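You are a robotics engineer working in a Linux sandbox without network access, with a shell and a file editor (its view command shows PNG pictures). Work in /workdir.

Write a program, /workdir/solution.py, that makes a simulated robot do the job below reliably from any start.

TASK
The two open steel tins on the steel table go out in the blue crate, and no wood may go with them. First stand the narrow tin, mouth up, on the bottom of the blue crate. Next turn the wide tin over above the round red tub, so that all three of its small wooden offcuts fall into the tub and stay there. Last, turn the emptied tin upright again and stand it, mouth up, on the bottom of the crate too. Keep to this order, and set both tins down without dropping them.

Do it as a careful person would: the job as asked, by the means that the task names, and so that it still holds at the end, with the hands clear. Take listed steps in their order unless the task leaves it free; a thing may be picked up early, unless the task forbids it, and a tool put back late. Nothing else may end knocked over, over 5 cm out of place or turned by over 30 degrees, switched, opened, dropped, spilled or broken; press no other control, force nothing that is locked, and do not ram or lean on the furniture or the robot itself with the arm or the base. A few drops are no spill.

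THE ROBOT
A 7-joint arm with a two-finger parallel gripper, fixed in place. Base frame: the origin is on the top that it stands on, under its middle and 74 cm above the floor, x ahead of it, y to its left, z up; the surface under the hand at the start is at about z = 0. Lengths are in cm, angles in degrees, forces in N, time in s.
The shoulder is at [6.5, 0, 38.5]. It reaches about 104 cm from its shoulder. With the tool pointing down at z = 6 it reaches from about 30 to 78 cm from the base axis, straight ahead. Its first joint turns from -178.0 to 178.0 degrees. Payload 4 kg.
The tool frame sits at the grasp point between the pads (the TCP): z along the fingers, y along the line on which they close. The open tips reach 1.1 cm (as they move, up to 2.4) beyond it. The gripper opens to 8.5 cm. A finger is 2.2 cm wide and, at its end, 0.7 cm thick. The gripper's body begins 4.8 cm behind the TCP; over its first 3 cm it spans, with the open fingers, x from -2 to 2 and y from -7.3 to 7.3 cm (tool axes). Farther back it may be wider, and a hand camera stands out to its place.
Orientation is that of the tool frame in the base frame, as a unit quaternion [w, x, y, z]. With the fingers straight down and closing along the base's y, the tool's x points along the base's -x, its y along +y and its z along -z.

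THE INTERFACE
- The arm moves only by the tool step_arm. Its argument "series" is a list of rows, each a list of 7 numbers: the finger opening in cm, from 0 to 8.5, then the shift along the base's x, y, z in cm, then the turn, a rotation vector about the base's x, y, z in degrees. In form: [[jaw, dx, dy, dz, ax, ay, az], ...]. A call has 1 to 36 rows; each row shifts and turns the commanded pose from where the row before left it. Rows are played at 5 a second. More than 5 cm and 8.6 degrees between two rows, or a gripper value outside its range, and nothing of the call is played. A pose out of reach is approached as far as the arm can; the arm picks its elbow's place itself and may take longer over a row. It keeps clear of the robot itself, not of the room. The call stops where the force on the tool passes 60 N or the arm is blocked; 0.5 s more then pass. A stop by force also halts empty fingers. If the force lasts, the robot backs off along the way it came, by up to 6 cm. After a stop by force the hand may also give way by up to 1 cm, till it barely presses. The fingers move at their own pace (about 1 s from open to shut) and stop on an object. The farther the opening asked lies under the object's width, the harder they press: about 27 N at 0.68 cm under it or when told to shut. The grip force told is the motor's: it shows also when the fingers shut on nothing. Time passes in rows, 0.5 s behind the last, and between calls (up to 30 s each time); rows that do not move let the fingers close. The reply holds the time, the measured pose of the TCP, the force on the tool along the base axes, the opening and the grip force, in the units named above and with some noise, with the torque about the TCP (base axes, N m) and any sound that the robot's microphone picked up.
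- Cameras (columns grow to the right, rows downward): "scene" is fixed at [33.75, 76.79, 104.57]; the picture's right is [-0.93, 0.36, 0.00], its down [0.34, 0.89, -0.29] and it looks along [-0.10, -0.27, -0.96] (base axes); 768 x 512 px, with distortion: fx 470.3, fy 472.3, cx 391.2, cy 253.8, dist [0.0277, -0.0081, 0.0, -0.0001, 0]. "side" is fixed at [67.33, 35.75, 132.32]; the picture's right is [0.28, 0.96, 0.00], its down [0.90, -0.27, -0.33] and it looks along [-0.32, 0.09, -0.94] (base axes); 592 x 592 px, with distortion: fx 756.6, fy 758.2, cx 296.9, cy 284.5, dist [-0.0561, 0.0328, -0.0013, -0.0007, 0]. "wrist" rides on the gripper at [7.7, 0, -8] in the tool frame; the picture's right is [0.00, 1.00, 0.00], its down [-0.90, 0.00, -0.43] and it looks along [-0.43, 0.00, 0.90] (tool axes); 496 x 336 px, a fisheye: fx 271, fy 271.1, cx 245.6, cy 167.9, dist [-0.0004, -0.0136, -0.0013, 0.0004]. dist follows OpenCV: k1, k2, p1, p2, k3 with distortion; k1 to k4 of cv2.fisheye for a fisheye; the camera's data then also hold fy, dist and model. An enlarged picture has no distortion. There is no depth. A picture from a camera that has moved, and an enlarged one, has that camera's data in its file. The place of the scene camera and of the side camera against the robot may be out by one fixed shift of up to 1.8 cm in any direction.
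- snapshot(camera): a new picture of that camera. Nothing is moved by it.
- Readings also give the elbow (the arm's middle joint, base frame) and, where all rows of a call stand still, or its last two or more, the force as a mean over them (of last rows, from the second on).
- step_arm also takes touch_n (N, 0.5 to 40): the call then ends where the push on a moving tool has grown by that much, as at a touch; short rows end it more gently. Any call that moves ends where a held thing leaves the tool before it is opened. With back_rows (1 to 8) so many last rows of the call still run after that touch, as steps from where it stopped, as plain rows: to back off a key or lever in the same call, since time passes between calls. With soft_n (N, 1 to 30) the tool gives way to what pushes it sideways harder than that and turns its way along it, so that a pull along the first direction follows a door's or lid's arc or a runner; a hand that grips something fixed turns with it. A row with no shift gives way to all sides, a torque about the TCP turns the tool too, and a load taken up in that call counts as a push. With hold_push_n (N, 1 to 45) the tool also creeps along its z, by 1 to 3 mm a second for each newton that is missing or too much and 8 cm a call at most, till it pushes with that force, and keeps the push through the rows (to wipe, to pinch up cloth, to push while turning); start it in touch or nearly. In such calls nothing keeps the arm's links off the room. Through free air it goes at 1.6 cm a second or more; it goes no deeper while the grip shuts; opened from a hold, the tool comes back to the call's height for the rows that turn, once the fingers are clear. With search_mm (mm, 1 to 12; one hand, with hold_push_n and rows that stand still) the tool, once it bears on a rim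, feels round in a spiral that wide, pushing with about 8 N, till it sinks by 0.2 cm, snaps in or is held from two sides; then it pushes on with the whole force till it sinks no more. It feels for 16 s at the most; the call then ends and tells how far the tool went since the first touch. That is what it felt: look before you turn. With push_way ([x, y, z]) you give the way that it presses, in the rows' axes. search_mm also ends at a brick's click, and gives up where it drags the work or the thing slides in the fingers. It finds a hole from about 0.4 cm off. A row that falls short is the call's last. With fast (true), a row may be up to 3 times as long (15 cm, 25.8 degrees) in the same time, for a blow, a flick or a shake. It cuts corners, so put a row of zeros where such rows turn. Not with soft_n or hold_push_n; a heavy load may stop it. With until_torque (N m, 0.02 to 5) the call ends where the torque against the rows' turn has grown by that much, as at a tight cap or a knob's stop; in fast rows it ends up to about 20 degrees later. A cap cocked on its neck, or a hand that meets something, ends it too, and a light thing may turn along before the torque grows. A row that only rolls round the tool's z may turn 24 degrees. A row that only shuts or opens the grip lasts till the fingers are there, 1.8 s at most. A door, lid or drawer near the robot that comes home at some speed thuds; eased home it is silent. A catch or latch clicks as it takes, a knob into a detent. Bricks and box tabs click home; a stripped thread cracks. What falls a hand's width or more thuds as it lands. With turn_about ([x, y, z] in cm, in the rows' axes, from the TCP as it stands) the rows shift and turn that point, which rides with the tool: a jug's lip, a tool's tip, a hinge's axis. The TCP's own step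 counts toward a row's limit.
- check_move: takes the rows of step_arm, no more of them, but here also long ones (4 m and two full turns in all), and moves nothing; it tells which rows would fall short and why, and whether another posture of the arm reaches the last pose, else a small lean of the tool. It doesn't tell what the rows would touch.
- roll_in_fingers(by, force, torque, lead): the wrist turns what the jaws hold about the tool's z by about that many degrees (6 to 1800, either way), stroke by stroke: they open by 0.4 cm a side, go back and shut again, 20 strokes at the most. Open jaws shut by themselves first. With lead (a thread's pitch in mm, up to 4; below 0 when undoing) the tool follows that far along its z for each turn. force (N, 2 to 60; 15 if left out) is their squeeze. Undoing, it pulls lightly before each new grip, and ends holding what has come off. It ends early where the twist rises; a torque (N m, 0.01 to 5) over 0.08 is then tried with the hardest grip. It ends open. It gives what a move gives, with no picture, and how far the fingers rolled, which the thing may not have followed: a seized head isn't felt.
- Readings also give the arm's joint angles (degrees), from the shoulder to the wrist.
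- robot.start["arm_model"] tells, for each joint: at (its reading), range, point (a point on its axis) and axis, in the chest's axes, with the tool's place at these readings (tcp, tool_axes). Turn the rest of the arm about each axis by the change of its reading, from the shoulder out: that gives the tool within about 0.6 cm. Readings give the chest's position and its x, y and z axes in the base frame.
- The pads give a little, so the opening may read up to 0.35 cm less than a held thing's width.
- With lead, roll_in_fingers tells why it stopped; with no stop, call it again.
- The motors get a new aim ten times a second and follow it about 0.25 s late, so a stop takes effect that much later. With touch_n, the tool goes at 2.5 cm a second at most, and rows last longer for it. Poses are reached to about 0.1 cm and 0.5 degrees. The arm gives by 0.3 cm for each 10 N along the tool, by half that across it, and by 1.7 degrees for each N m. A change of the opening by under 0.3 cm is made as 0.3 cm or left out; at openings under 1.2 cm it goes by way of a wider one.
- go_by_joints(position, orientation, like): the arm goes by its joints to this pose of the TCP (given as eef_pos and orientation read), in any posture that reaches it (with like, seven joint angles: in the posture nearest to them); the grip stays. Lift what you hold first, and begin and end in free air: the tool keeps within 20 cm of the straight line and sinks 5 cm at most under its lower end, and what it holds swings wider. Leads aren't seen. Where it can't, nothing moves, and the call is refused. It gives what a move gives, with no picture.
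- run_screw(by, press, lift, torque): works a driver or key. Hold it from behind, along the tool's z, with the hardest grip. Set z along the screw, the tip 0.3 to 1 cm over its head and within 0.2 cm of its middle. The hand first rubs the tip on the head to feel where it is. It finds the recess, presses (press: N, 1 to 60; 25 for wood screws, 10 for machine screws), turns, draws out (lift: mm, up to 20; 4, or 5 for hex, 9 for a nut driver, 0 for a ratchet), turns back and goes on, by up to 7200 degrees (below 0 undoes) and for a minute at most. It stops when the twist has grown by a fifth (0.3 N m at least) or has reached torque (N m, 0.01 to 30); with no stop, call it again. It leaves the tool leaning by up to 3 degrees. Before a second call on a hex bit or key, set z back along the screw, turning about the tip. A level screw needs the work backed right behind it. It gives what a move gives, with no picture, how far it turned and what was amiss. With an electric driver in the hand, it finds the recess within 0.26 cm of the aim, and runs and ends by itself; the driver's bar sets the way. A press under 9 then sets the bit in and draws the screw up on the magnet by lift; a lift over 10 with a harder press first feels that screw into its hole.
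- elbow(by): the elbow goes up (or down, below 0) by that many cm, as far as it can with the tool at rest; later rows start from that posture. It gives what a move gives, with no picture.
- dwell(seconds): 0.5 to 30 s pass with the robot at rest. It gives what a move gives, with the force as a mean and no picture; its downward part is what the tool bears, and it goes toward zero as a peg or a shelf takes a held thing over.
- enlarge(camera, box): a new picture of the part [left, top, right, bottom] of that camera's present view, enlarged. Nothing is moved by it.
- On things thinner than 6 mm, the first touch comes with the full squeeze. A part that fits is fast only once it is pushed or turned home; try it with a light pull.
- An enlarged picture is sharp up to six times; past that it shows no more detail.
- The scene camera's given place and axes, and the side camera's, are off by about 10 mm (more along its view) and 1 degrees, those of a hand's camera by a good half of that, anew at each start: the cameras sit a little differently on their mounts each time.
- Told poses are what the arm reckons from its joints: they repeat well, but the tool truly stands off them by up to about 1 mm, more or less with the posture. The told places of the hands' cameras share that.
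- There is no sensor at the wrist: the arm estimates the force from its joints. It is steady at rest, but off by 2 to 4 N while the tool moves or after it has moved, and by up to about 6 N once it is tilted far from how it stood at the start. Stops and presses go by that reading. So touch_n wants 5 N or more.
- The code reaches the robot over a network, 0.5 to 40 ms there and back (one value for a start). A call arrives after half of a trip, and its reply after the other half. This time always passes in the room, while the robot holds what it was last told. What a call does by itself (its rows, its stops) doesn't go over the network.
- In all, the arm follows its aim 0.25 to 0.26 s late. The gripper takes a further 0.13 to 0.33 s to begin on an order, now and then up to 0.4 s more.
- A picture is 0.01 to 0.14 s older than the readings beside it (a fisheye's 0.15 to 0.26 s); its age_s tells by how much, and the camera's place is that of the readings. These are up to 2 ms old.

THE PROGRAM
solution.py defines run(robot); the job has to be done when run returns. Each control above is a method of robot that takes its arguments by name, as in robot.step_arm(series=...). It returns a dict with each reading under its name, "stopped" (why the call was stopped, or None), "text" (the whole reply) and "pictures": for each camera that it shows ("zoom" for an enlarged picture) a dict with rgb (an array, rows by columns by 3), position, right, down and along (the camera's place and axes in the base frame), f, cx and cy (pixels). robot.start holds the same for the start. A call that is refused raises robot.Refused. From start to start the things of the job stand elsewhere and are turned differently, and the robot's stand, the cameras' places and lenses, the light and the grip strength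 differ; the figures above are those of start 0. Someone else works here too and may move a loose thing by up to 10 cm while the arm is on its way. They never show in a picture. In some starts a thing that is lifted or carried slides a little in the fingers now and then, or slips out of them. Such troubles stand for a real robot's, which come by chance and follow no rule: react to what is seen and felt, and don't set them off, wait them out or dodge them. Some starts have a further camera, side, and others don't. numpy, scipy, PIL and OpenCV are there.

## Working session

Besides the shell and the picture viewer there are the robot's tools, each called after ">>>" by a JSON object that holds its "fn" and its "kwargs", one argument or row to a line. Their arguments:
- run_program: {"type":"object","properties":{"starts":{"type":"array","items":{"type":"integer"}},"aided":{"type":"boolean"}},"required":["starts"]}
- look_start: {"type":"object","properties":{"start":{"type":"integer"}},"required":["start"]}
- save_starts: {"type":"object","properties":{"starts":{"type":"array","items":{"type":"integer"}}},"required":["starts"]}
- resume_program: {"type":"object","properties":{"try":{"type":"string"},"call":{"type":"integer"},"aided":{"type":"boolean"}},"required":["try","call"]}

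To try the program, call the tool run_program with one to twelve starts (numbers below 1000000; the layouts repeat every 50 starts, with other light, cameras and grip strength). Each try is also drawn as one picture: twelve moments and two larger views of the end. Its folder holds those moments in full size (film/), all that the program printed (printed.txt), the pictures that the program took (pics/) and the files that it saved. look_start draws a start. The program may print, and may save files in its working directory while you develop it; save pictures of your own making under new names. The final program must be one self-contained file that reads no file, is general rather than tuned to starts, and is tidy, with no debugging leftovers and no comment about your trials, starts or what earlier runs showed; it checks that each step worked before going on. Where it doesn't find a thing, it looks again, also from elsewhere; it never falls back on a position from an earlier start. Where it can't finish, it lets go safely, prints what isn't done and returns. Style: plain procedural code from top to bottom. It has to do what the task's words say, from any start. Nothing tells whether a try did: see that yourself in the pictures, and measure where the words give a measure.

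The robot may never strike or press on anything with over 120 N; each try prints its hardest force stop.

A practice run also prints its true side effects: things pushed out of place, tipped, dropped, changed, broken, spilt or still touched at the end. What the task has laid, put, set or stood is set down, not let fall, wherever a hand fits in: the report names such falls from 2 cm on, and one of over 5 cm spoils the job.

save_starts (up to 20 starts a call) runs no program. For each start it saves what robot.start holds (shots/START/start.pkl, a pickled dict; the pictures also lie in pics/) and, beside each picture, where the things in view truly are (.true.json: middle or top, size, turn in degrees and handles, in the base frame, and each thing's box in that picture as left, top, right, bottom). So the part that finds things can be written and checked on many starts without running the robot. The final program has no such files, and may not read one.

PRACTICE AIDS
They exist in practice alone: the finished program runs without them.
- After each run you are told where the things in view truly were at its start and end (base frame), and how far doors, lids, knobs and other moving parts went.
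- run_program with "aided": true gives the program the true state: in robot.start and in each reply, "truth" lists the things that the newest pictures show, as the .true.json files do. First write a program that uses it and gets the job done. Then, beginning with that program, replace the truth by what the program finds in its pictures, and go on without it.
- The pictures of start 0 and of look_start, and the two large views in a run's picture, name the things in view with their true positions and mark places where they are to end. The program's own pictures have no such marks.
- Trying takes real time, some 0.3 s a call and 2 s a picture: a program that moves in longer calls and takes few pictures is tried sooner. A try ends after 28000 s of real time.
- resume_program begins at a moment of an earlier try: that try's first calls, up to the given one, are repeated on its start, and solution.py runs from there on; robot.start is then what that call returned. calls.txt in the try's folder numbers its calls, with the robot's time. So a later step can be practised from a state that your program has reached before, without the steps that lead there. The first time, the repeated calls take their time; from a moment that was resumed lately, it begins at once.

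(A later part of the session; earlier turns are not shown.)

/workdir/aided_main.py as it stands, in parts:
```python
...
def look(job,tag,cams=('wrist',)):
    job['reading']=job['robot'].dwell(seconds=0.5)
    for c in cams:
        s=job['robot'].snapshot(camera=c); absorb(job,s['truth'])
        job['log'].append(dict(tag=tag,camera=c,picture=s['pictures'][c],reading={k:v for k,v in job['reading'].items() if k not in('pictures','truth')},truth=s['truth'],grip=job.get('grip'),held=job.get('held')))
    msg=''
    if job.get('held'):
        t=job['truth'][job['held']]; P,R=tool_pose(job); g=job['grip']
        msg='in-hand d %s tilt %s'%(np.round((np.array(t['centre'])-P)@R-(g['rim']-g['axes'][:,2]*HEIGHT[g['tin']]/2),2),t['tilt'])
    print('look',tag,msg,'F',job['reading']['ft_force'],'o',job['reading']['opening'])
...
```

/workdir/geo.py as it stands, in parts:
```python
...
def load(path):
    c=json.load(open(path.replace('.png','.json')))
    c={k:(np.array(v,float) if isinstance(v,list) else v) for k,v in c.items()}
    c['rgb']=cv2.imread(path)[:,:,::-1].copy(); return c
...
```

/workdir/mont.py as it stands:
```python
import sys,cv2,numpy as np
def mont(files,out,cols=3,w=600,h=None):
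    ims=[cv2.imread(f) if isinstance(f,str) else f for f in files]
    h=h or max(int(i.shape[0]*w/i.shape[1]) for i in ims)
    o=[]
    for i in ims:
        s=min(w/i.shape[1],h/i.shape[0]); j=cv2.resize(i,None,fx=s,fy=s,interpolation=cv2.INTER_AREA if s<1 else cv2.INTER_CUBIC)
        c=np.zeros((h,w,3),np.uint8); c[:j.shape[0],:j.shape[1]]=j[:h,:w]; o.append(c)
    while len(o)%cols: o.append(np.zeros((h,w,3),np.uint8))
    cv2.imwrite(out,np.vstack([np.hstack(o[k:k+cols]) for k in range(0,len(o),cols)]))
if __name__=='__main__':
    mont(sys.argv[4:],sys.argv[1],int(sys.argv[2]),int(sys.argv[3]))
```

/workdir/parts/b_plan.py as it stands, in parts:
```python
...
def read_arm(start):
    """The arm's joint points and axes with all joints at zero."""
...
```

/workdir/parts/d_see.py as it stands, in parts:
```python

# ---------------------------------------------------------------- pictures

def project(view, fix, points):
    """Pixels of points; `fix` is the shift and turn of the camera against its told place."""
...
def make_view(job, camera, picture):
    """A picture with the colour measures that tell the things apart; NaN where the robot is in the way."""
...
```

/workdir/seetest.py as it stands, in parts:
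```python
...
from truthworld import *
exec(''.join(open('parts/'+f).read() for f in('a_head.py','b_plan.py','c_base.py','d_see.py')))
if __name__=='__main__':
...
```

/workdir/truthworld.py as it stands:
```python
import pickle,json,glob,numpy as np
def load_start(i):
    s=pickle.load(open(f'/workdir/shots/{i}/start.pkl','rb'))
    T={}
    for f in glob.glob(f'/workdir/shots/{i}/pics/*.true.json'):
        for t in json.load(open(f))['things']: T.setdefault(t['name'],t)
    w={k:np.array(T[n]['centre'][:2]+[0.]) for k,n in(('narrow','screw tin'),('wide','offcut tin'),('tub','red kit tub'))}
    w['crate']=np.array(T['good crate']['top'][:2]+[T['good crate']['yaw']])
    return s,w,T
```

>>> {"fn": "run_program", "kwargs": {
  "starts": [0,5,6,7,8,9,11,12,13,14],
  "aided": true
}}

```text
start 0: the program ran to its end; ended at 117 s after 89 calls; force stops 0; side effects: none; picture: runs/011_start0/film.png
truly, at the start (base frame, cm): screw tin middle [49.9, 43.4, 4.5], turned 12.0 degrees; good crate top [34.8, 75.0, 1.2], turned -116.0 degrees; offcut tin middle [26.7, 39.6, 3.8], turned 148.0 degrees; red kit tub middle [1.6, 62.1, 2.5], turned -158.0 degrees; beech offcut middle [28.2, 41.1, 1.1], turned 148.0 degrees; beech offcut middle [26.7, 39.6, 1.1], turned 148.0 degrees; beech offcut middle [25.2, 38.1, 1.1], turned 148.0 degrees
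truly, at the end (base frame, cm): screw tin middle [34.9, 67.7, 5.7], turned 36.0 degrees; good crate top [34.8, 75.0, 1.2], turned -116.0 degrees; offcut tin middle [38.9, 77.9, 5.0], turned 88.0 degrees; red kit tub middle [1.7, 62.1, 2.5], turned -157.0 degrees; beech offcut middle [4.4, 61.4, 1.1], turned -128.0 degrees; beech offcut middle [1.4, 63.7, 1.1], turned 68.0 degrees; beech offcut middle [0.2, 59.8, 1.1], turned 129.0 degrees; blue crate middle [34.8, 75.0, 8.5], turned -116.0 degrees; short beech rail middle [31.8, 103.9, 0.9], turned -2.0 degrees; short beech rail middle [31.0, 112.1, 0.9], turned 0.0 degrees
truly, parts that move: main switch turns from 0 (shut) to 90 (open) degrees: 90 at the start, 90 to 90 on the way, 90 at the end; lane A step key slides from 0 (shut) to 5 (open) mm: -0 at the start, -0 to -0 on the way, -0 at the end; lane B step key slides from 0 (shut) to 5 (open) mm: -0 at the start, -0 to -0 on the way, -0 at the end; lane C step key slides from 0 (shut) to 5 (open) mm: -0 at the start, -0 to -0 on the way, -0 at the end; mode switch turns from 0 (shut) to 60 (open) degrees: 0 at the start, 0 to 0 on the way, 0 at the end; lane D step key slides from 0 (shut) to 5 (open) mm: -0 at the start, -0 to -0 on the way, -0 at the end

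start 5: the program ran to its end; ended at 124 s after 89 calls; force stops 0; side effects: none; picture: runs/011_start5/film.png
truly, at the start (base frame, cm): screw tin middle [79.1, 41.6, 4.5], turned 117.0 degrees; good crate top [44.0, 42.0, 1.2], turned 0.0 degrees; offcut tin middle [86.2, 27.6, 3.8], turned -39.0 degrees; red kit tub middle [38.7, 7.6, 2.5], turned 156.0 degrees; beech offcut middle [84.5, 26.3, 1.1], turned -39.0 degrees; beech offcut middle [86.2, 27.6, 1.1], turned -39.0 degrees; beech offcut middle [87.9, 28.9, 1.1], turned -39.0 degrees; blue crate middle [44.0, 42.0, 8.5], turned 0.0 degrees; short beech rail middle [16.1, 31.8, 0.9], turned 88.0 degrees; short beech rail middle [7.9, 30.9, 0.9], turned 90.0 degrees
truly, at the end (base frame, cm): screw tin middle [34.0, 46.9, 5.7], turned -159.0 degrees; good crate top [44.0, 42.0, 1.2], turned 0.0 degrees; offcut tin middle [48.0, 47.1, 5.0], turned 20.0 degrees; red kit tub middle [38.5, 7.3, 2.5], turned 155.0 degrees; beech offcut middle [39.1, 4.0, 1.3], turned 8.0 degrees; beech offcut middle [36.2, 6.7, 1.3], turned -165.0 degrees; beech offcut middle [40.5, 6.7, 1.1], turned -155.0 degrees; blue crate middle [44.0, 42.0, 8.5], turned 0.0 degrees; short beech rail middle [16.1, 31.8, 0.9], turned 88.0 degrees; short beech rail middle [34.6, 74.5, -1.2], turned 90.0 degrees
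truly, parts that move: lane A step key slides from 0 (shut) to 5 (open) mm: -0 at the start, -0 to -0 on the way, -0 at the end; main switch turns from 0 (shut) to 90 (open) degrees: 90 at the start, 90 to 90 on the way, 90 at the end; lane B step key slides from 0 (shut) to 5 (open) mm: -0 at the start, -0 to -0 on the way, -0 at the end; lane C step key slides from 0 (shut) to 5 (open) mm: -0 at the start, -0 to -0 on the way, -0 at the end; mode switch turns from 0 (shut) to 60 (open) degrees: 0 at the start, 0 to 0 on the way, 0 at the end; lane D step key slides from 0 (shut) to 5 (open) mm: -0 at the start, -0 to -0 on the way, -0 at the end; walking beam slides from 0 (shut) to 67 (open) mm: 0 at the start, 0 to 0 on the way, 0 at the end; beam lift slides from 0 (shut) to 61 (open) mm: -0 at the start, -0 to -0 on the way, -0 at the end

start 6: the program ran to its end; ended at 112 s after 88 calls; force stops 0; side effects: none; picture: runs/011_start6/film.png
truly, at the start (base frame, cm): screw tin middle [80.1, 28.4, 4.5], turned -83.0 degrees; good crate top [44.0, 42.0, 1.2], turned 0.0 degrees; offcut tin middle [64.7, 20.0, 3.8], turned 0.0 degrees; red kit tub middle [48.0, 7.6, 2.5], turned -81.0 degrees; beech offcut middle [64.2, 17.9, 1.1], turned 0.0 degrees; beech offcut middle [64.7, 20.0, 1.1], turned 0.0 degrees; beech offcut middle [65.2, 22.1, 1.1], turned 0.0 degrees; blue crate middle [44.0, 42.0, 8.5], turned 0.0 degrees
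truly, at the end (base frame, cm): screw tin middle [34.1, 46.9, 5.7], turned 2.0 degrees; good crate top [44.0, 42.0, 1.2], turned 0.0 degrees; offcut tin middle [51.0, 47.2, 5.0], turned 25.0 degrees; red kit tub middle [48.0, 7.4, 2.5], turned -81.0 degrees; beech offcut middle [49.5, 5.2, 1.3], turned 139.0 degrees; beech offcut middle [46.2, 9.1, 1.3], turned -61.0 degrees; beech offcut middle [49.4, 5.7, 2.9], turned 140.0 degrees; blue crate middle [44.0, 42.0, 8.5], turned 0.0 degrees; short beech rail middle [34.6, 74.5, -1.2], turned 90.0 degrees; short beech rail middle [16.1, 31.8, 0.9], turned 88.0 degrees
truly, parts that move: lane A step key slides from 0 (shut) to 5 (open) mm: -0 at the start, -0 to -0 on the way, -0 at the end; main switch turns from 0 (shut) to 90 (open) degrees: 90 at the start, 90 to 90 on the way, 90 at the end; lane B step key slides from 0 (shut) to 5 (open) mm: -0 at the start, -0 to -0 on the way, -0 at the end; lane C step key slides from 0 (shut) to 5 (open) mm: -0 at the start, -0 to -0 on the way, -0 at the end; mode switch turns from 0 (shut) to 60 (open) degrees: 0 at the start, 0 to 0 on the way, 0 at the end; lane D step key slides from 0 (shut) to 5 (open) mm: -0 at the start, -0 to -0 on the way, -0 at the end; walking beam slides from 0 (shut) to 67 (open) mm: 0 at the start, 0 to 0 on the way, 0 at the end; beam lift slides from 0 (shut) to 61 (open) mm: -0 at the start, -0 to -0 on the way, -0 at the end

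start 7: the program ran to its end; ended at 114 s after 88 calls; force stops 0; side effects: none; picture: runs/011_start7/film.png
truly, at the start (base frame, cm): screw tin middle [87.5, 38.6, 4.5], turned -29.0 degrees; good crate top [52.4, 38.3, 1.2], turned 169.0 degrees; offcut tin middle [89.3, 14.6, 3.8], turned 114.0 degrees; red kit tub middle [41.0, -2.3, 2.5], turned 74.0 degrees; beech offcut middle [91.4, 15.0, 1.1], turned 114.0 degrees; beech offcut middle [89.3, 14.6, 1.1], turned 114.0 degrees; beech offcut middle [87.2, 14.2, 1.1], turned 114.0 degrees; blue crate middle [52.4, 38.3, 8.5], turned 169.0 degrees
truly, at the end (base frame, cm): screw tin middle [42.6, 46.8, 5.7], turned 45.0 degrees; good crate top [52.4, 38.3, 1.2], turned 169.0 degrees; offcut tin middle [61.5, 40.7, 5.0], turned 151.0 degrees; red kit tub middle [41.0, -2.4, 2.5], turned 74.0 degrees; beech offcut middle [38.7, -1.4, 1.1], turned -27.0 degrees; beech offcut middle [42.1, -3.7, 1.3], turned 7.0 degrees; beech offcut middle [38.6, -4.8, 1.3], turned -39.0 degrees; blue crate middle [52.4, 38.3, 8.5], turned 169.0 degrees
truly, parts that move: lane A step key slides from 0 (shut) to 5 (open) mm: -0 at the start, -0 to -0 on the way, -0 at the end; main switch turns from 0 (shut) to 90 (open) degrees: 90 at the start, 90 to 90 on the way, 90 at the end; lane B step key slides from 0 (shut) to 5 (open) mm: -0 at the start, -0 to -0 on the way, -0 at the end; lane C step key slides from 0 (shut) to 5 (open) mm: -0 at the start, -0 to -0 on the way, -0 at the end; mode switch turns from 0 (shut) to 60 (open) degrees: 0 at the start, 0 to 0 on the way, 0 at the end; lane D step key slides from 0 (shut) to 5 (open) mm: -0 at the start, -0 to -0 on the way, -0 at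 the end; reset key slides from 0 (shut) to 5 (open) mm: -0 at the start, -0 to -0 on the way, -0 at the end; side conveyor step key slides from 0 (shut) to 5 (open) mm: -0 at the start, -0 to -0 on the way, -0 at the end

start 8: the program ran to its end; ended at 118 s after 89 calls; force stops 0; side effects: none; picture: runs/011_start8/film.png
truly, at the start (base frame, cm): screw tin middle [79.5, 51.3, 4.5], turned 64.0 degrees; good crate top [44.0, 42.0, 1.2], turned 0.0 degrees; offcut tin middle [49.5, 17.7, 3.8], turned 51.0 degrees; red kit tub middle [40.9, -6.3, 2.5], turned -105.0 degrees; beech offcut middle [50.8, 16.0, 1.1], turned 51.0 degrees; beech offcut middle [49.5, 17.7, 1.1], turned 51.0 degrees; beech offcut middle [48.2, 19.4, 1.1], turned 51.0 degrees; blue crate middle [44.0, 42.0, 8.5], turned 0.0 degrees
truly, at the end (base frame, cm): screw tin middle [32.5, 35.9, 5.7], turned -155.0 degrees; good crate top [44.0, 42.0, 1.2], turned 0.0 degrees; offcut tin middle [45.3, 47.0, 5.0], turned 51.0 degrees; red kit tub middle [40.6, -7.0, 2.5], turned -105.0 degrees; beech offcut middle [40.4, -10.3, 1.1], turned -5.0 degrees; beech offcut middle [39.1, -5.4, 2.4], turned -64.0 degrees; beech offcut middle [43.1, -7.0, 1.1], turned 120.0 degrees; blue crate middle [44.0, 42.0, 8.5], turned 0.0 degrees; short beech rail middle [16.1, 31.8, 0.9], turned 88.0 degrees; short beech rail middle [34.6, 74.5, -1.2], turned 90.0 degrees
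truly, parts that move: main switch turns from 0 (shut) to 90 (open) degrees: 90 at the start, 90 to 90 on the way, 90 at the end; lane A step key slides from 0 (shut) to 5 (open) mm: -0 at the start, -0 to -0 on the way, -0 at the end; lane B step key slides from 0 (shut) to 5 (open) mm: -0 at the start, -0 to -0 on the way, -0 at the end; lane C step key slides from 0 (shut) to 5 (open) mm: -0 at the start, -0 to -0 on the way, -0 at the end; mode switch turns from 0 (shut) to 60 (open) degrees: 0 at the start, 0 to 0 on the way, 0 at the end; lane D step key slides from 0 (shut) to 5 (open) mm: -0 at the start, -0 to -0 on the way, -0 at the end; reset key slides from 0 (shut) to 5 (open) mm: -0 at the start, -0 to -0 on the way, -0 at the end; walking beam slides from 0 (shut) to 67 (open) mm: 0 at the start, 0 to 0 on the way, 0 at the end

start 9: the program ran to its end; ended at 113 s after 88 calls; force stops 0; side effects: none; picture: runs/011_start9/film.png
truly, at the start (base frame, cm): screw tin middle [84.4, 38.5, 4.5], turned 131.0 degrees; good crate top [44.0, 42.0, 1.2], turned 0.0 degrees; offcut tin middle [46.8, 18.7, 3.8], turned 10.0 degrees; red kit tub middle [52.6, 0.6, 2.5], turned -93.0 degrees; beech offcut middle [46.7, 16.5, 1.1], turned 10.0 degrees; beech offcut middle [46.8, 18.7, 1.1], turned 10.0 degrees; beech offcut middle [46.9, 20.9, 1.1], turned 10.0 degrees; blue crate middle [44.0, 42.0, 8.5], turned 0.0 degrees
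truly, at the end (base frame, cm): screw tin middle [32.5, 45.3, 5.7], turned -98.0 degrees; good crate top [44.0, 42.0, 1.2], turned 0.0 degrees; offcut tin middle [48.2, 47.1, 5.0], turned -4.0 degrees; red kit tub middle [52.6, 0.0, 2.5], turned -93.0 degrees; beech offcut middle [53.2, -2.4, 1.3], turned -162.0 degrees; beech offcut middle [52.4, 2.4, 1.3], turned -115.0 degrees; beech offcut middle [50.3, -1.9, 2.3], turned 162.0 degrees; blue crate middle [44.0, 42.0, 8.5], turned 0.0 degrees; short beech rail middle [16.1, 31.8, 0.9], turned 88.0 degrees; short beech rail middle [34.6, 74.5, -1.2], turned 90.0 degrees
truly, parts that move: lane A step key slides from 0 (shut) to 5 (open) mm: -0 at the start, -0 to -0 on the way, -0 at the end; main switch turns from 0 (shut) to 90 (open) degrees: 90 at the start, 90 to 90 on the way, 90 at the end; lane B step key slides from 0 (shut) to 5 (open) mm: -0 at the start, -0 to -0 on the way, -0 at the end; lane C step key slides from 0 (shut) to 5 (open) mm: -0 at the start, -0 to -0 on the way, -0 at the end; mode switch turns from 0 (shut) to 60 (open) degrees: 0 at the start, 0 to 0 on the way, 0 at the end; lane D step key slides from 0 (shut) to 5 (open) mm: -0 at the start, -0 to -0 on the way, -0 at the end; reset key slides from 0 (shut) to 5 (open) mm: -0 at the start, -0 to -0 on the way, -0 at the end; side conveyor step key slides from 0 (shut) to 5 (open) mm: -0 at the start, -0 to -0 on the way, -0 at the end

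start 11: the program ran to its end; ended at 111 s after 88 calls; force stops 0; side effects: none; picture: runs/011_start11/film.png
truly, at the start (base frame, cm): screw tin middle [65.1, 20.8, 4.5], turned -131.0 degrees; good crate top [44.0, 42.0, 1.2], turned 0.0 degrees; offcut tin middle [86.5, 20.4, 3.8], turned -112.0 degrees; red kit tub middle [49.1, 5.9, 2.5], turned 23.0 degrees; beech offcut middle [84.7, 21.7, 1.1], turned -112.0 degrees; beech offcut middle [86.5, 20.4, 1.1], turned -112.0 degrees; beech offcut middle [88.3, 19.1, 1.1], turned -112.0 degrees; blue crate middle [44.0, 42.0, 8.5], turned 0.0 degrees; short beech rail middle [16.1, 31.8, 0.9], turned 88.0 degrees; short beech rail middle [7.9, 30.9, 0.9], turned 90.0 degrees
truly, at the end (base frame, cm): screw tin middle [53.9, 43.7, 5.7], turned -179.0 degrees; good crate top [44.0, 42.0, 1.2], turned 0.0 degrees; offcut tin middle [38.1, 47.1, 5.0], turned -16.0 degrees; red kit tub middle [49.0, 5.9, 2.5], turned 22.0 degrees; beech offcut middle [50.1, 7.3, 1.1], turned -138.0 degrees; beech offcut middle [50.4, 2.7, 2.4], turned -57.0 degrees; beech offcut middle [49.9, 4.6, 1.1], turned -151.0 degrees; blue crate middle [44.0, 42.0, 8.5], turned 0.0 degrees; short beech rail middle [16.1, 31.8, 0.9], turned 88.0 degrees; short beech rail middle [7.9, 30.9, 0.9], turned 90.0 degrees; short beech rail middle [34.6, 74.5, -1.2], turned 90.0 degrees; short beech rail middle [27.9, 74.4, -1.2], turned 90.0 degrees
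truly, parts that move: lane A step key slides from 0 (shut) to 5 (open) mm: -0 at the start, -0 to -0 on the way, -0 at the end; main switch turns from 0 (shut) to 90 (open) degrees: 90 at the start, 90 to 90 on the way, 90 at the end; lane B step key slides from 0 (shut) to 5 (open) mm: -0 at the start, -0 to -0 on the way, -0 at the end; lane C step key slides from 0 (shut) to 5 (open) mm: -0 at the start, -0 to -0 on the way, -0 at the end; mode switch turns from 0 (shut) to 60 (open) degrees: 0 at the start, 0 to 0 on the way, 0 at the end; lane D step key slides from 0 (shut) to 5 (open) mm: -0 at the start, -0 to -0 on the way, -0 at the end; reset key slides from 0 (shut) to 5 (open) mm: -0 at the start, -0 to -0 on the way, -0 at the end; walking beam slides from 0 (shut) to 67 (open) mm: 0 at the start, 0 to 0 on the way, 0 at the end

start 12: the program ran to its end; ended at 116 s after 88 calls; force stops 0; side effects: none; picture: runs/011_start12/film.png
truly, at the start (base frame, cm): screw tin middle [74.0, 39.3, 4.5], turned 125.0 degrees; good crate top [40.2, 32.0, 1.2], turned 81.0 degrees; offcut tin middle [89.4, 25.4, 3.8], turned -147.0 degrees; red kit tub middle [82.1, 0.6, 2.5], turned -5.0 degrees; beech offcut middle [88.7, 27.4, 1.1], turned -147.0 degrees; beech offcut middle [89.4, 25.4, 1.1], turned -147.0 degrees; beech offcut middle [90.1, 23.4, 1.1], turned -147.0 degrees; blue crate middle [40.2, 32.0, 8.5], turned 81.0 degrees; short beech rail middle [16.1, 31.8, 0.9], turned 88.0 degrees; short beech rail middle [7.9, 30.9, 0.9], turned 90.0 degrees
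truly, at the end (base frame, cm): screw tin middle [34.2, 24.6, 5.7], turned -103.0 degrees; good crate top [40.2, 32.0, 1.2], turned 81.0 degrees; offcut tin middle [44.0, 39.9, 5.0], turned -87.0 degrees; red kit tub middle [81.9, 0.0, 2.5], turned -6.0 degrees; beech offcut middle [82.7, -0.9, 1.3], turned -94.0 degrees; beech offcut middle [79.4, -0.9, 1.1], turned 14.0 degrees; beech offcut middle [84.9, 1.4, 1.1], turned 116.0 degrees; blue crate middle [40.2, 32.0, 8.5], turned 81.0 degrees; short beech rail middle [16.1, 31.8, 0.9], turned 88.0 degrees; short beech rail middle [7.9, 30.9, 0.9], turned 90.0 degrees
truly, parts that move: lane A step key slides from 0 (shut) to 5 (open) mm: -0 at the start, -0 to -0 on the way, -0 at the end; main switch turns from 0 (shut) to 90 (open) degrees: 90 at the start, 90 to 90 on the way, 90 at the end; lane B step key slides from 0 (shut) to 5 (open) mm: -0 at the start, -0 to -0 on the way, -0 at the end; lane C step key slides from 0 (shut) to 5 (open) mm: -0 at the start, -0 to -0 on the way, -0 at the end; mode switch turns from 0 (shut) to 60 (open) degrees: 0 at the start, 0 to 0 on the way, 0 at the end; lane D step key slides from 0 (shut) to 5 (open) mm: -0 at the start, -0 to -0 on the way, -0 at the end; reset key slides from 0 (shut) to 5 (open) mm: -0 at the start, -0 to -0 on the way, -0 at the end; side conveyor step key slides from 0 (shut) to 5 (open) mm: -0 at the start, -0 to -0 on the way, -0 at the end

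start 13: the program ran to its end; ended at 117 s after 89 calls; force stops 0; side effects: none; picture: runs/011_start13/film.png
truly, at the start (base frame, cm): screw tin middle [84.9, 23.3, 4.5], turned 124.0 degrees; good crate top [44.0, 42.0, 1.2], turned 0.0 degrees; offcut tin middle [55.5, 19.3, 3.8], turned 8.0 degrees; red kit tub middle [70.5, -2.3, 2.5], turned -98.0 degrees; beech offcut middle [55.3, 17.2, 1.1], turned 8.0 degrees; beech offcut middle [55.5, 19.3, 1.1], turned 8.0 degrees; beech offcut middle [55.7, 21.4, 1.1], turned 8.0 degrees
truly, at the end (base frame, cm): screw tin middle [34.1, 46.8, 5.7], turned -116.0 degrees; good crate top [44.0, 42.0, 1.2], turned 0.0 degrees; offcut tin middle [45.6, 47.0, 5.0], turned -39.0 degrees; red kit tub middle [70.1, -2.2, 2.5], turned -99.0 degrees; beech offcut middle [67.8, -2.3, 1.1], turned -46.0 degrees; beech offcut middle [70.6, -4.3, 1.1], turned -134.0 degrees; beech offcut middle [67.8, 0.4, 2.4], turned -21.0 degrees; blue crate middle [44.0, 42.0, 8.5], turned 0.0 degrees
truly, parts that move: lane A step key slides from 0 (shut) to 5 (open) mm: -0 at the start, -0 to -0 on the way, -0 at the end; lane B step key slides from 0 (shut) to 5 (open) mm: -0 at the start, -0 to -0 on the way, -0 at the end; main switch turns from 0 (shut) to 90 (open) degrees: 90 at the start, 90 to 90 on the way, 90 at the end; lane C step key slides from 0 (shut) to 5 (open) mm: -0 at the start, -0 to -0 on the way, -0 at the end; mode switch turns from 0 (shut) to 60 (open) degrees: 0 at the start, 0 to 0 on the way, 0 at the end; lane D step key slides from 0 (shut) to 5 (open) mm: -0 at the start, -0 to -0 on the way, -0 at the end; reset key slides from 0 (shut) to 5 (open) mm: -0 at the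 start, -0 to -0 on the way, -0 at the end; side conveyor step key slides from 0 (shut) to 5 (open) mm: -0 at the start, -0 to -0 on the way, -0 at the end

start 14: the program ran to its end; ended at 109 s after 88 calls; force stops 0; side effects: none; picture: runs/011_start14/film.png
truly, at the start (base frame, cm): screw tin middle [61.7, -6.7, 4.5], turned -159.0 degrees; good crate top [76.1, 31.5, 1.2], turned -137.0 degrees; offcut tin middle [46.2, -1.5, 3.8], turned 112.0 degrees; red kit tub middle [49.8, 47.8, 2.5], turned 144.0 degrees; beech offcut middle [48.4, -1.2, 1.1], turned 112.0 degrees; beech offcut middle [46.2, -1.5, 1.1], turned 112.0 degrees; beech offcut middle [44.1, -1.9, 1.1], turned 112.0 degrees
truly, at the end (base frame, cm): screw tin middle [69.1, 29.4, 5.7], turned 177.0 degrees; good crate top [76.1, 31.5, 1.2], turned -137.0 degrees; offcut tin middle [82.4, 39.0, 5.0], turned -32.0 degrees; red kit tub middle [49.5, 47.8, 2.5], turned 143.0 degrees; beech offcut middle [50.3, 45.1, 1.1], turned -148.0 degrees; beech offcut middle [51.4, 50.4, 1.1], turned 146.0 degrees; beech offcut middle [48.2, 47.1, 1.1], turned -126.0 degrees; blue crate middle [76.1, 31.5, 8.5], turned -137.0 degrees; short beech rail middle [95.9, 51.0, 0.9], turned -47.0 degrees; short beech rail middle [101.1, 57.4, 0.9], turned -45.0 degrees
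truly, parts that move: main switch turns from 0 (shut) to 90 (open) degrees: 90 at the start, 90 to 90 on the way, 90 at the end; lane A step key slides from 0 (shut) to 5 (open) mm: -0 at the start, -0 to -0 on the way, -0 at the end; lane B step key slides from 0 (shut) to 5 (open) mm: -0 at the start, -0 to -0 on the way, -0 at the end; lane C step key slides from 0 (shut) to 5 (open) mm: -0 at the start, -0 to -0 on the way, -0 at the end; mode switch turns from 0 (shut) to 60 (open) degrees: 0 at the start, 0 to 0 on the way, 0 at the end; lane D step key slides from 0 (shut) to 5 (open) mm: -0 at the start, -0 to -0 on the way, -0 at the end; reset key slides from 0 (shut) to 5 (open) mm: -0 at the start, -0 to -0 on the way, -0 at the end; side conveyor step key slides from 0 (shut) to 5 (open) mm: -0 at the start, -0 to -0 on the way, -0 at the end
```

```bash
cd /workdir; grep -E 'MOVED|LOST|NO ' runs/011*/log.txt | cut -c1-200; for d in runs/011*; do echo $d $(grep -E 'look (down|low)' $d/log.txt | sed 's/look //; s/in-hand d //; s/F.*//' | tr -s ' \n' ' '); done; grep -h PLAN runs/011*/log.txt | cut -c1-45 | paste - -
```

```text
runs/011_start12/log.txt:  MOVED tub [82.1  0.6  0. ] [81.9  0.   0. ] tool [82.9  -5.12 19.82]
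runs/011_start8/log.txt:  MOVED tub [40.9 -6.3  0. ] [40.6 -7.   0. ] tool [ 42.92 -11.75  19.79]
runs/011_start0 low [0.01 0.01 0. ] tilt 0 down [ 0.07 -0.06 0.03] tilt 0 low [-0.14 -0.4 0.19] tilt 4 down [-0.11 -0.36 0.18] tilt 2
runs/011_start11 low [0.02 0.06 0.05] tilt 0 down [0.06 0.01 0.03] tilt 0 low [-0.24 -0.31 0.08] tilt 3 down [-0.12 -0.22 0.03] tilt 1
runs/011_start12 low [-0.04 0.02 -0.13] tilt 0 down [-0.06 -0.07 -0.06] tilt 0 low [-0.18 -0.36 0.04] tilt 3 down [-0.1 -0.32 0.01] tilt 1
runs/011_start13 low [ 0.07 -0.01 -0.01] tilt 0 down [ 0.02 0.01 -0. ] tilt 0 low [-0.23 0.37 0.13] tilt 3 down [-0.12 0.24 0.06] tilt 1
runs/011_start14 low [ 0. -0.01 -0.02] tilt 0 down [-0.03 0.05 0.03] tilt 0 low [-0.16 0.38 0.05] tilt 3 down [-0.12 0.39 -0.01] tilt 2
runs/011_start5 low [ 0.09 -0.01 0.02] tilt 0 down [ 0.11 -0.06 0.05] tilt 0 low [-0.15 -0.49 0.17] tilt 3 down [-0.08 -0.53 0.12] tilt 3
runs/011_start6 low [-0.04 -0.03 -0.01] tilt 0 down [ 0. -0.01 0.07] tilt 0 low [-0.07 -0.37 0.2 ] tilt 2 down [-0.08 -0.4 0.12] tilt 2
runs/011_start7 low [-0.01 0.25 -0.1 ] tilt 0 down [-0.06 0.27 -0.06] tilt 0 low [-0.1 -0.39 0.2 ] tilt 3 down [-0.04 -0.3 0.21] tilt 2
runs/011_start8 low [-0.02 0.27 -0.04] tilt 2 down [0. 0.28 0.03] tilt 2 low [-0.22 -0.34 0.04] tilt 3 down [-0.22 -0.32 -0.02] tilt 2
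runs/011_start9 low [-0.03 -0.02 0.03] tilt 0 down [0. 0. 0.03] tilt 0 low [-0.29 -0.4 0.01] tilt 3 down [-0.18 -0.26 -0.08] tilt 2
PLAN narrow lean 15.0 open 8.5 slack 3.0	PLAN wide lean 28.0 open 3.3 slack 1.24299143
PLAN narrow lean 25.0 open 8.5 slack 2.355404	PLAN wide lean 40.0 open 3.3 slack 2.10490456
PLAN narrow lean 25.0 open 8.5 slack 2.567192	PLAN wide lean 40.0 open 3.3 slack 2.10490456
PLAN narrow lean 25.0 open 8.5 slack 2.372159	PLAN wide lean 40.0 open 3.3 slack 2.10490456
PLAN narrow lean 15.0 open 8.5 slack 3.0	PLAN wide lean 40.0 open 3.3 slack 2.10490456
PLAN narrow lean 35.0 open 8.5 slack 2.639661	PLAN wide lean 40.0 open 3.3 slack 2.06378910
PLAN narrow lean 25.0 open 8.5 slack 3.0	PLAN wide lean 40.0 open 3.3 slack 2.10490456
PLAN narrow lean 45.0 open 2.4 slack 3.0	PLAN wide lean 40.0 open 3.3 slack 2.10490456
PLAN narrow lean 45.0 open 2.4 slack 2.680380	PLAN wide lean 40.0 open 3.3 slack 2.10490456
PLAN narrow lean 35.0 open 8.5 slack 2.816164	PLAN wide lean 40.0 open 3.3 slack 2.10490456
```

```bash
cd /workdir && cat > logmont.py <<'EOF'
import sys,pickle,cv2,numpy as np
from mont import mont
def ims(d,cam='wrist',tags=None):
    o=[]
    for e in pickle.load(open(d+'/log.pkl','rb')):
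        if e['camera']==cam and (not tags or e['tag'] in tags):
            im=e['picture']['rgb'][:,:,::-1].copy(); cv2.putText(im,e['tag'],(5,20),0,.7,(0,255,255),2); o.append(im)
    return o
if __name__=='__main__':
    mont(ims(sys.argv[1],sys.argv[2],sys.argv[3:]),'/tmp/m.png',5,400)
EOF
python3 logmont.py runs/011_start5 wrist
```

```text
(no output)
```

View /tmp/m.png

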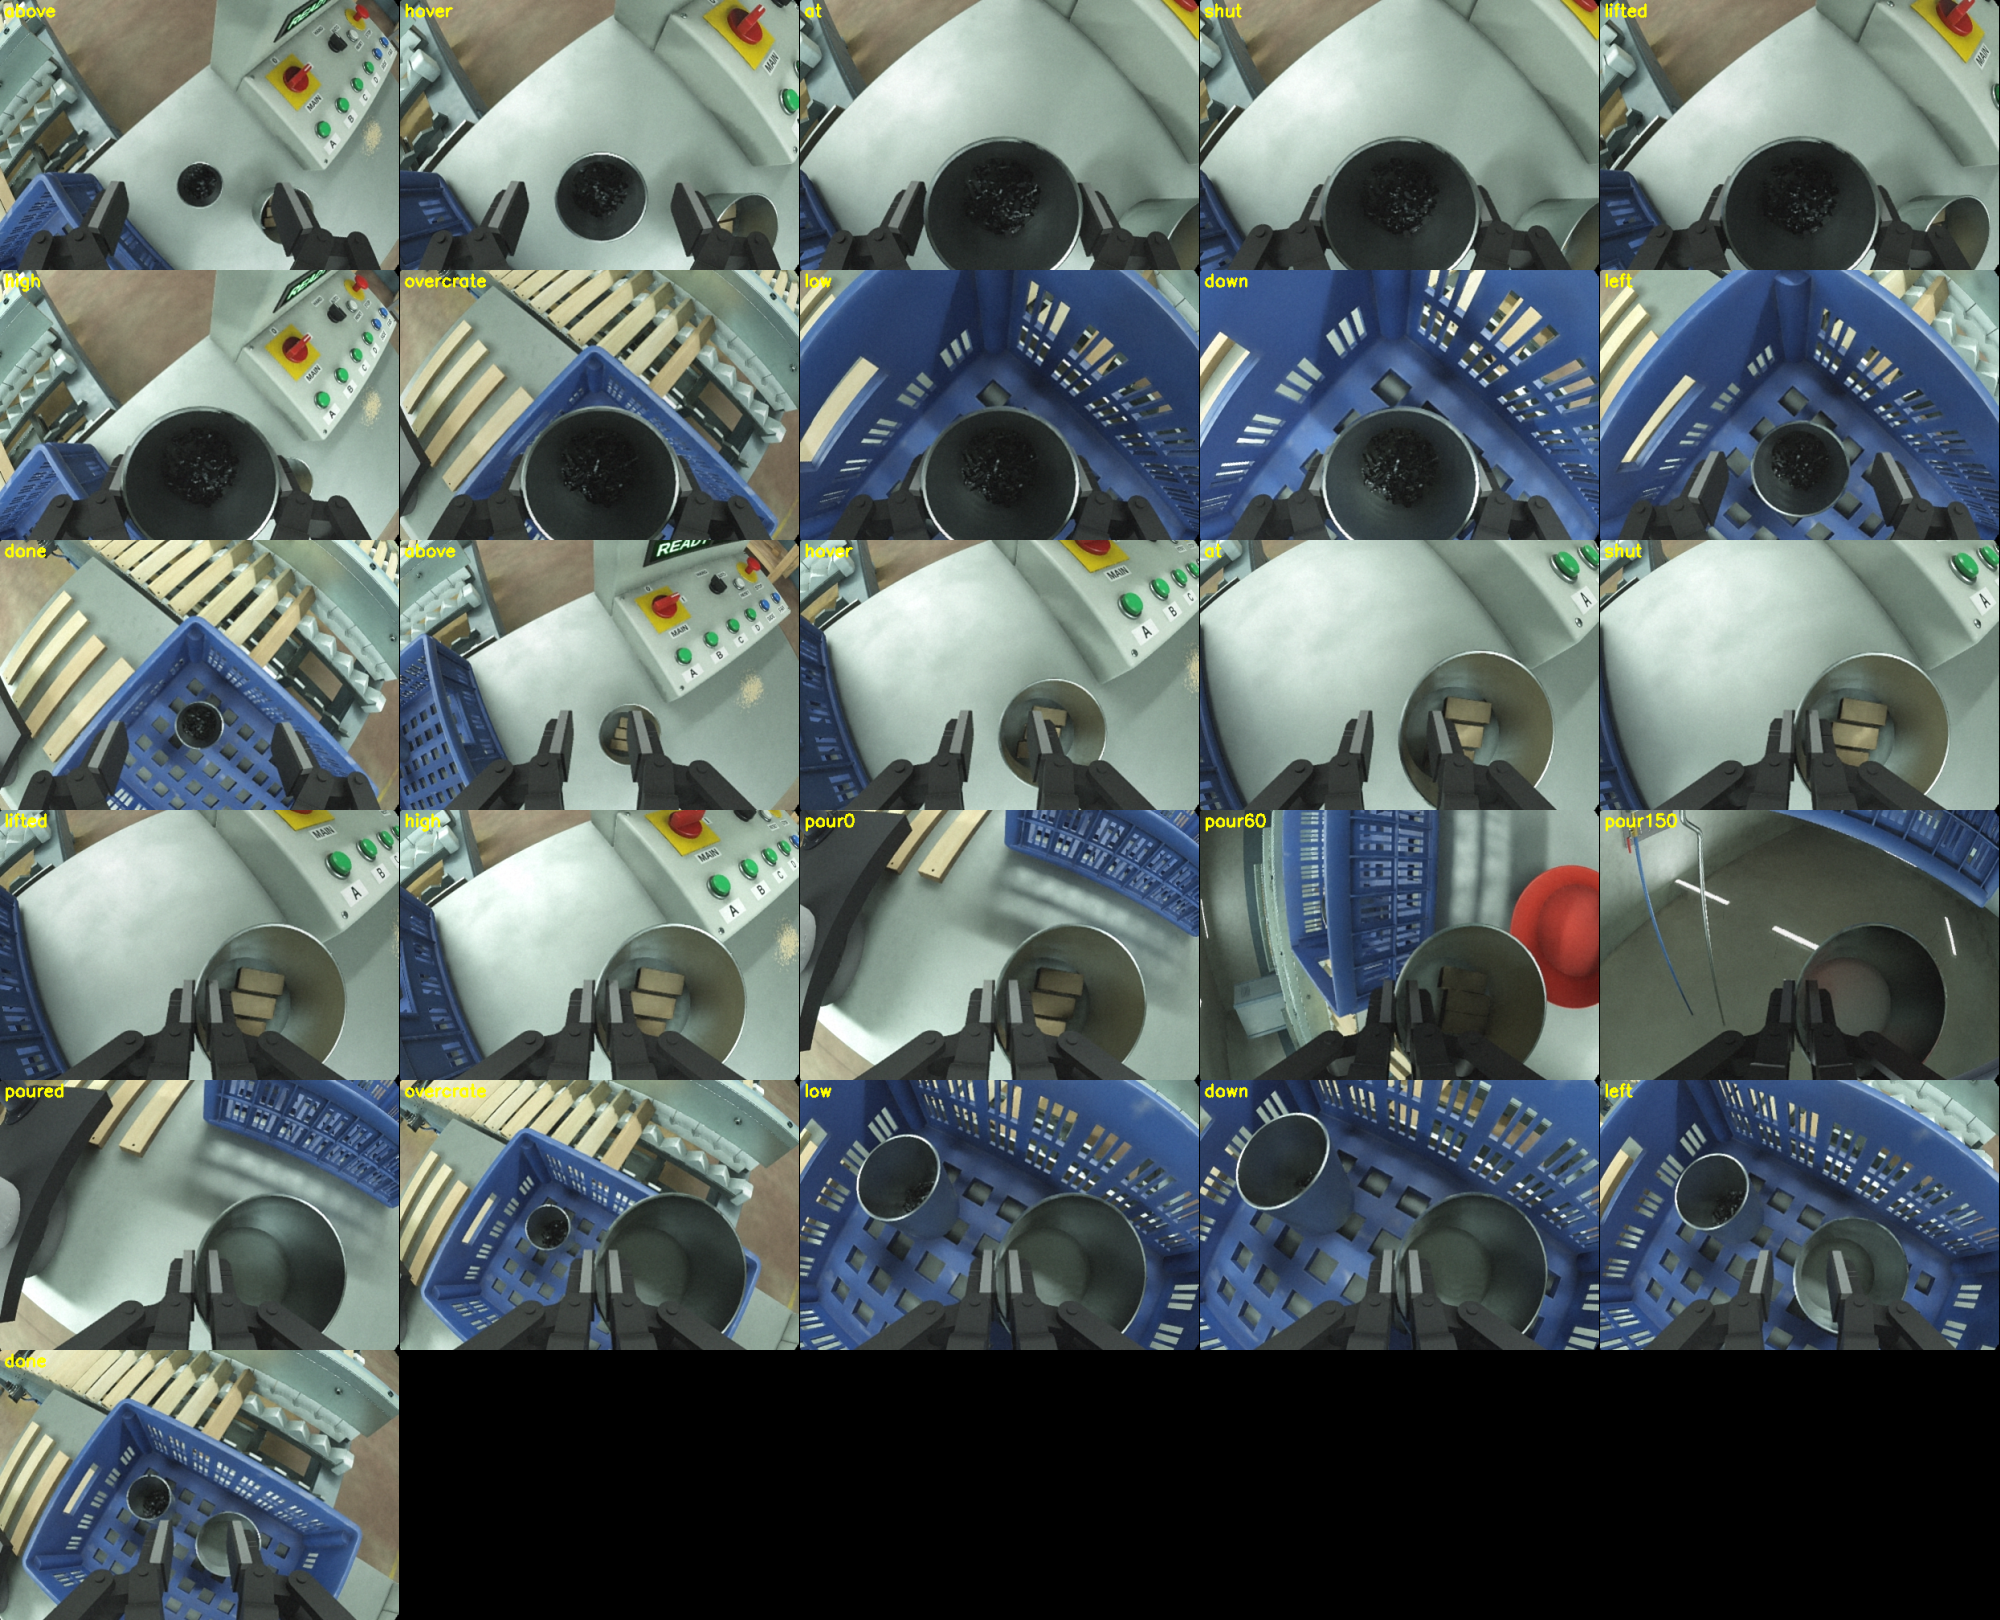

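```bash
cd /workdir && cat > patches.py <<'EOF'
import sys,numpy as np,cv2
from truthworld import *
from mont import mont
exec(''.join(open('parts/'+f).read() for f in('a_head.py','b_plan.py','c_base.py','d_see.py')))
o=[]
for i in range(20):
    s,w,T=load_start(i)
    job={'arm':read_arm(s),'world':w,'reading':s,'fix':{c:np.zeros(6) for c in s['pictures']}}
    for c in('scene','side'):
        v=make_view(job,c,s['pictures'][c])
        g=np.arange(-10,10,0.1); P=np.stack([*np.meshgrid(g,g),np.full((200,200),7.5)],-1)+w['wide']
        uv=project(v,np.zeros(6),P).astype(np.float32)
        im=cv2.remap(v['rgb'][:,:,::-1].copy(),uv,None,cv2.INTER_CUBIC); cv2.putText(im,'%d%s'%(i,c[:2]),(2,14),0,.5,(0,255,255),1); o.append(im)
mont(o,'/tmp/m.png',10,200)
EOF
python3 patches.py
```

```text
(no output)
```

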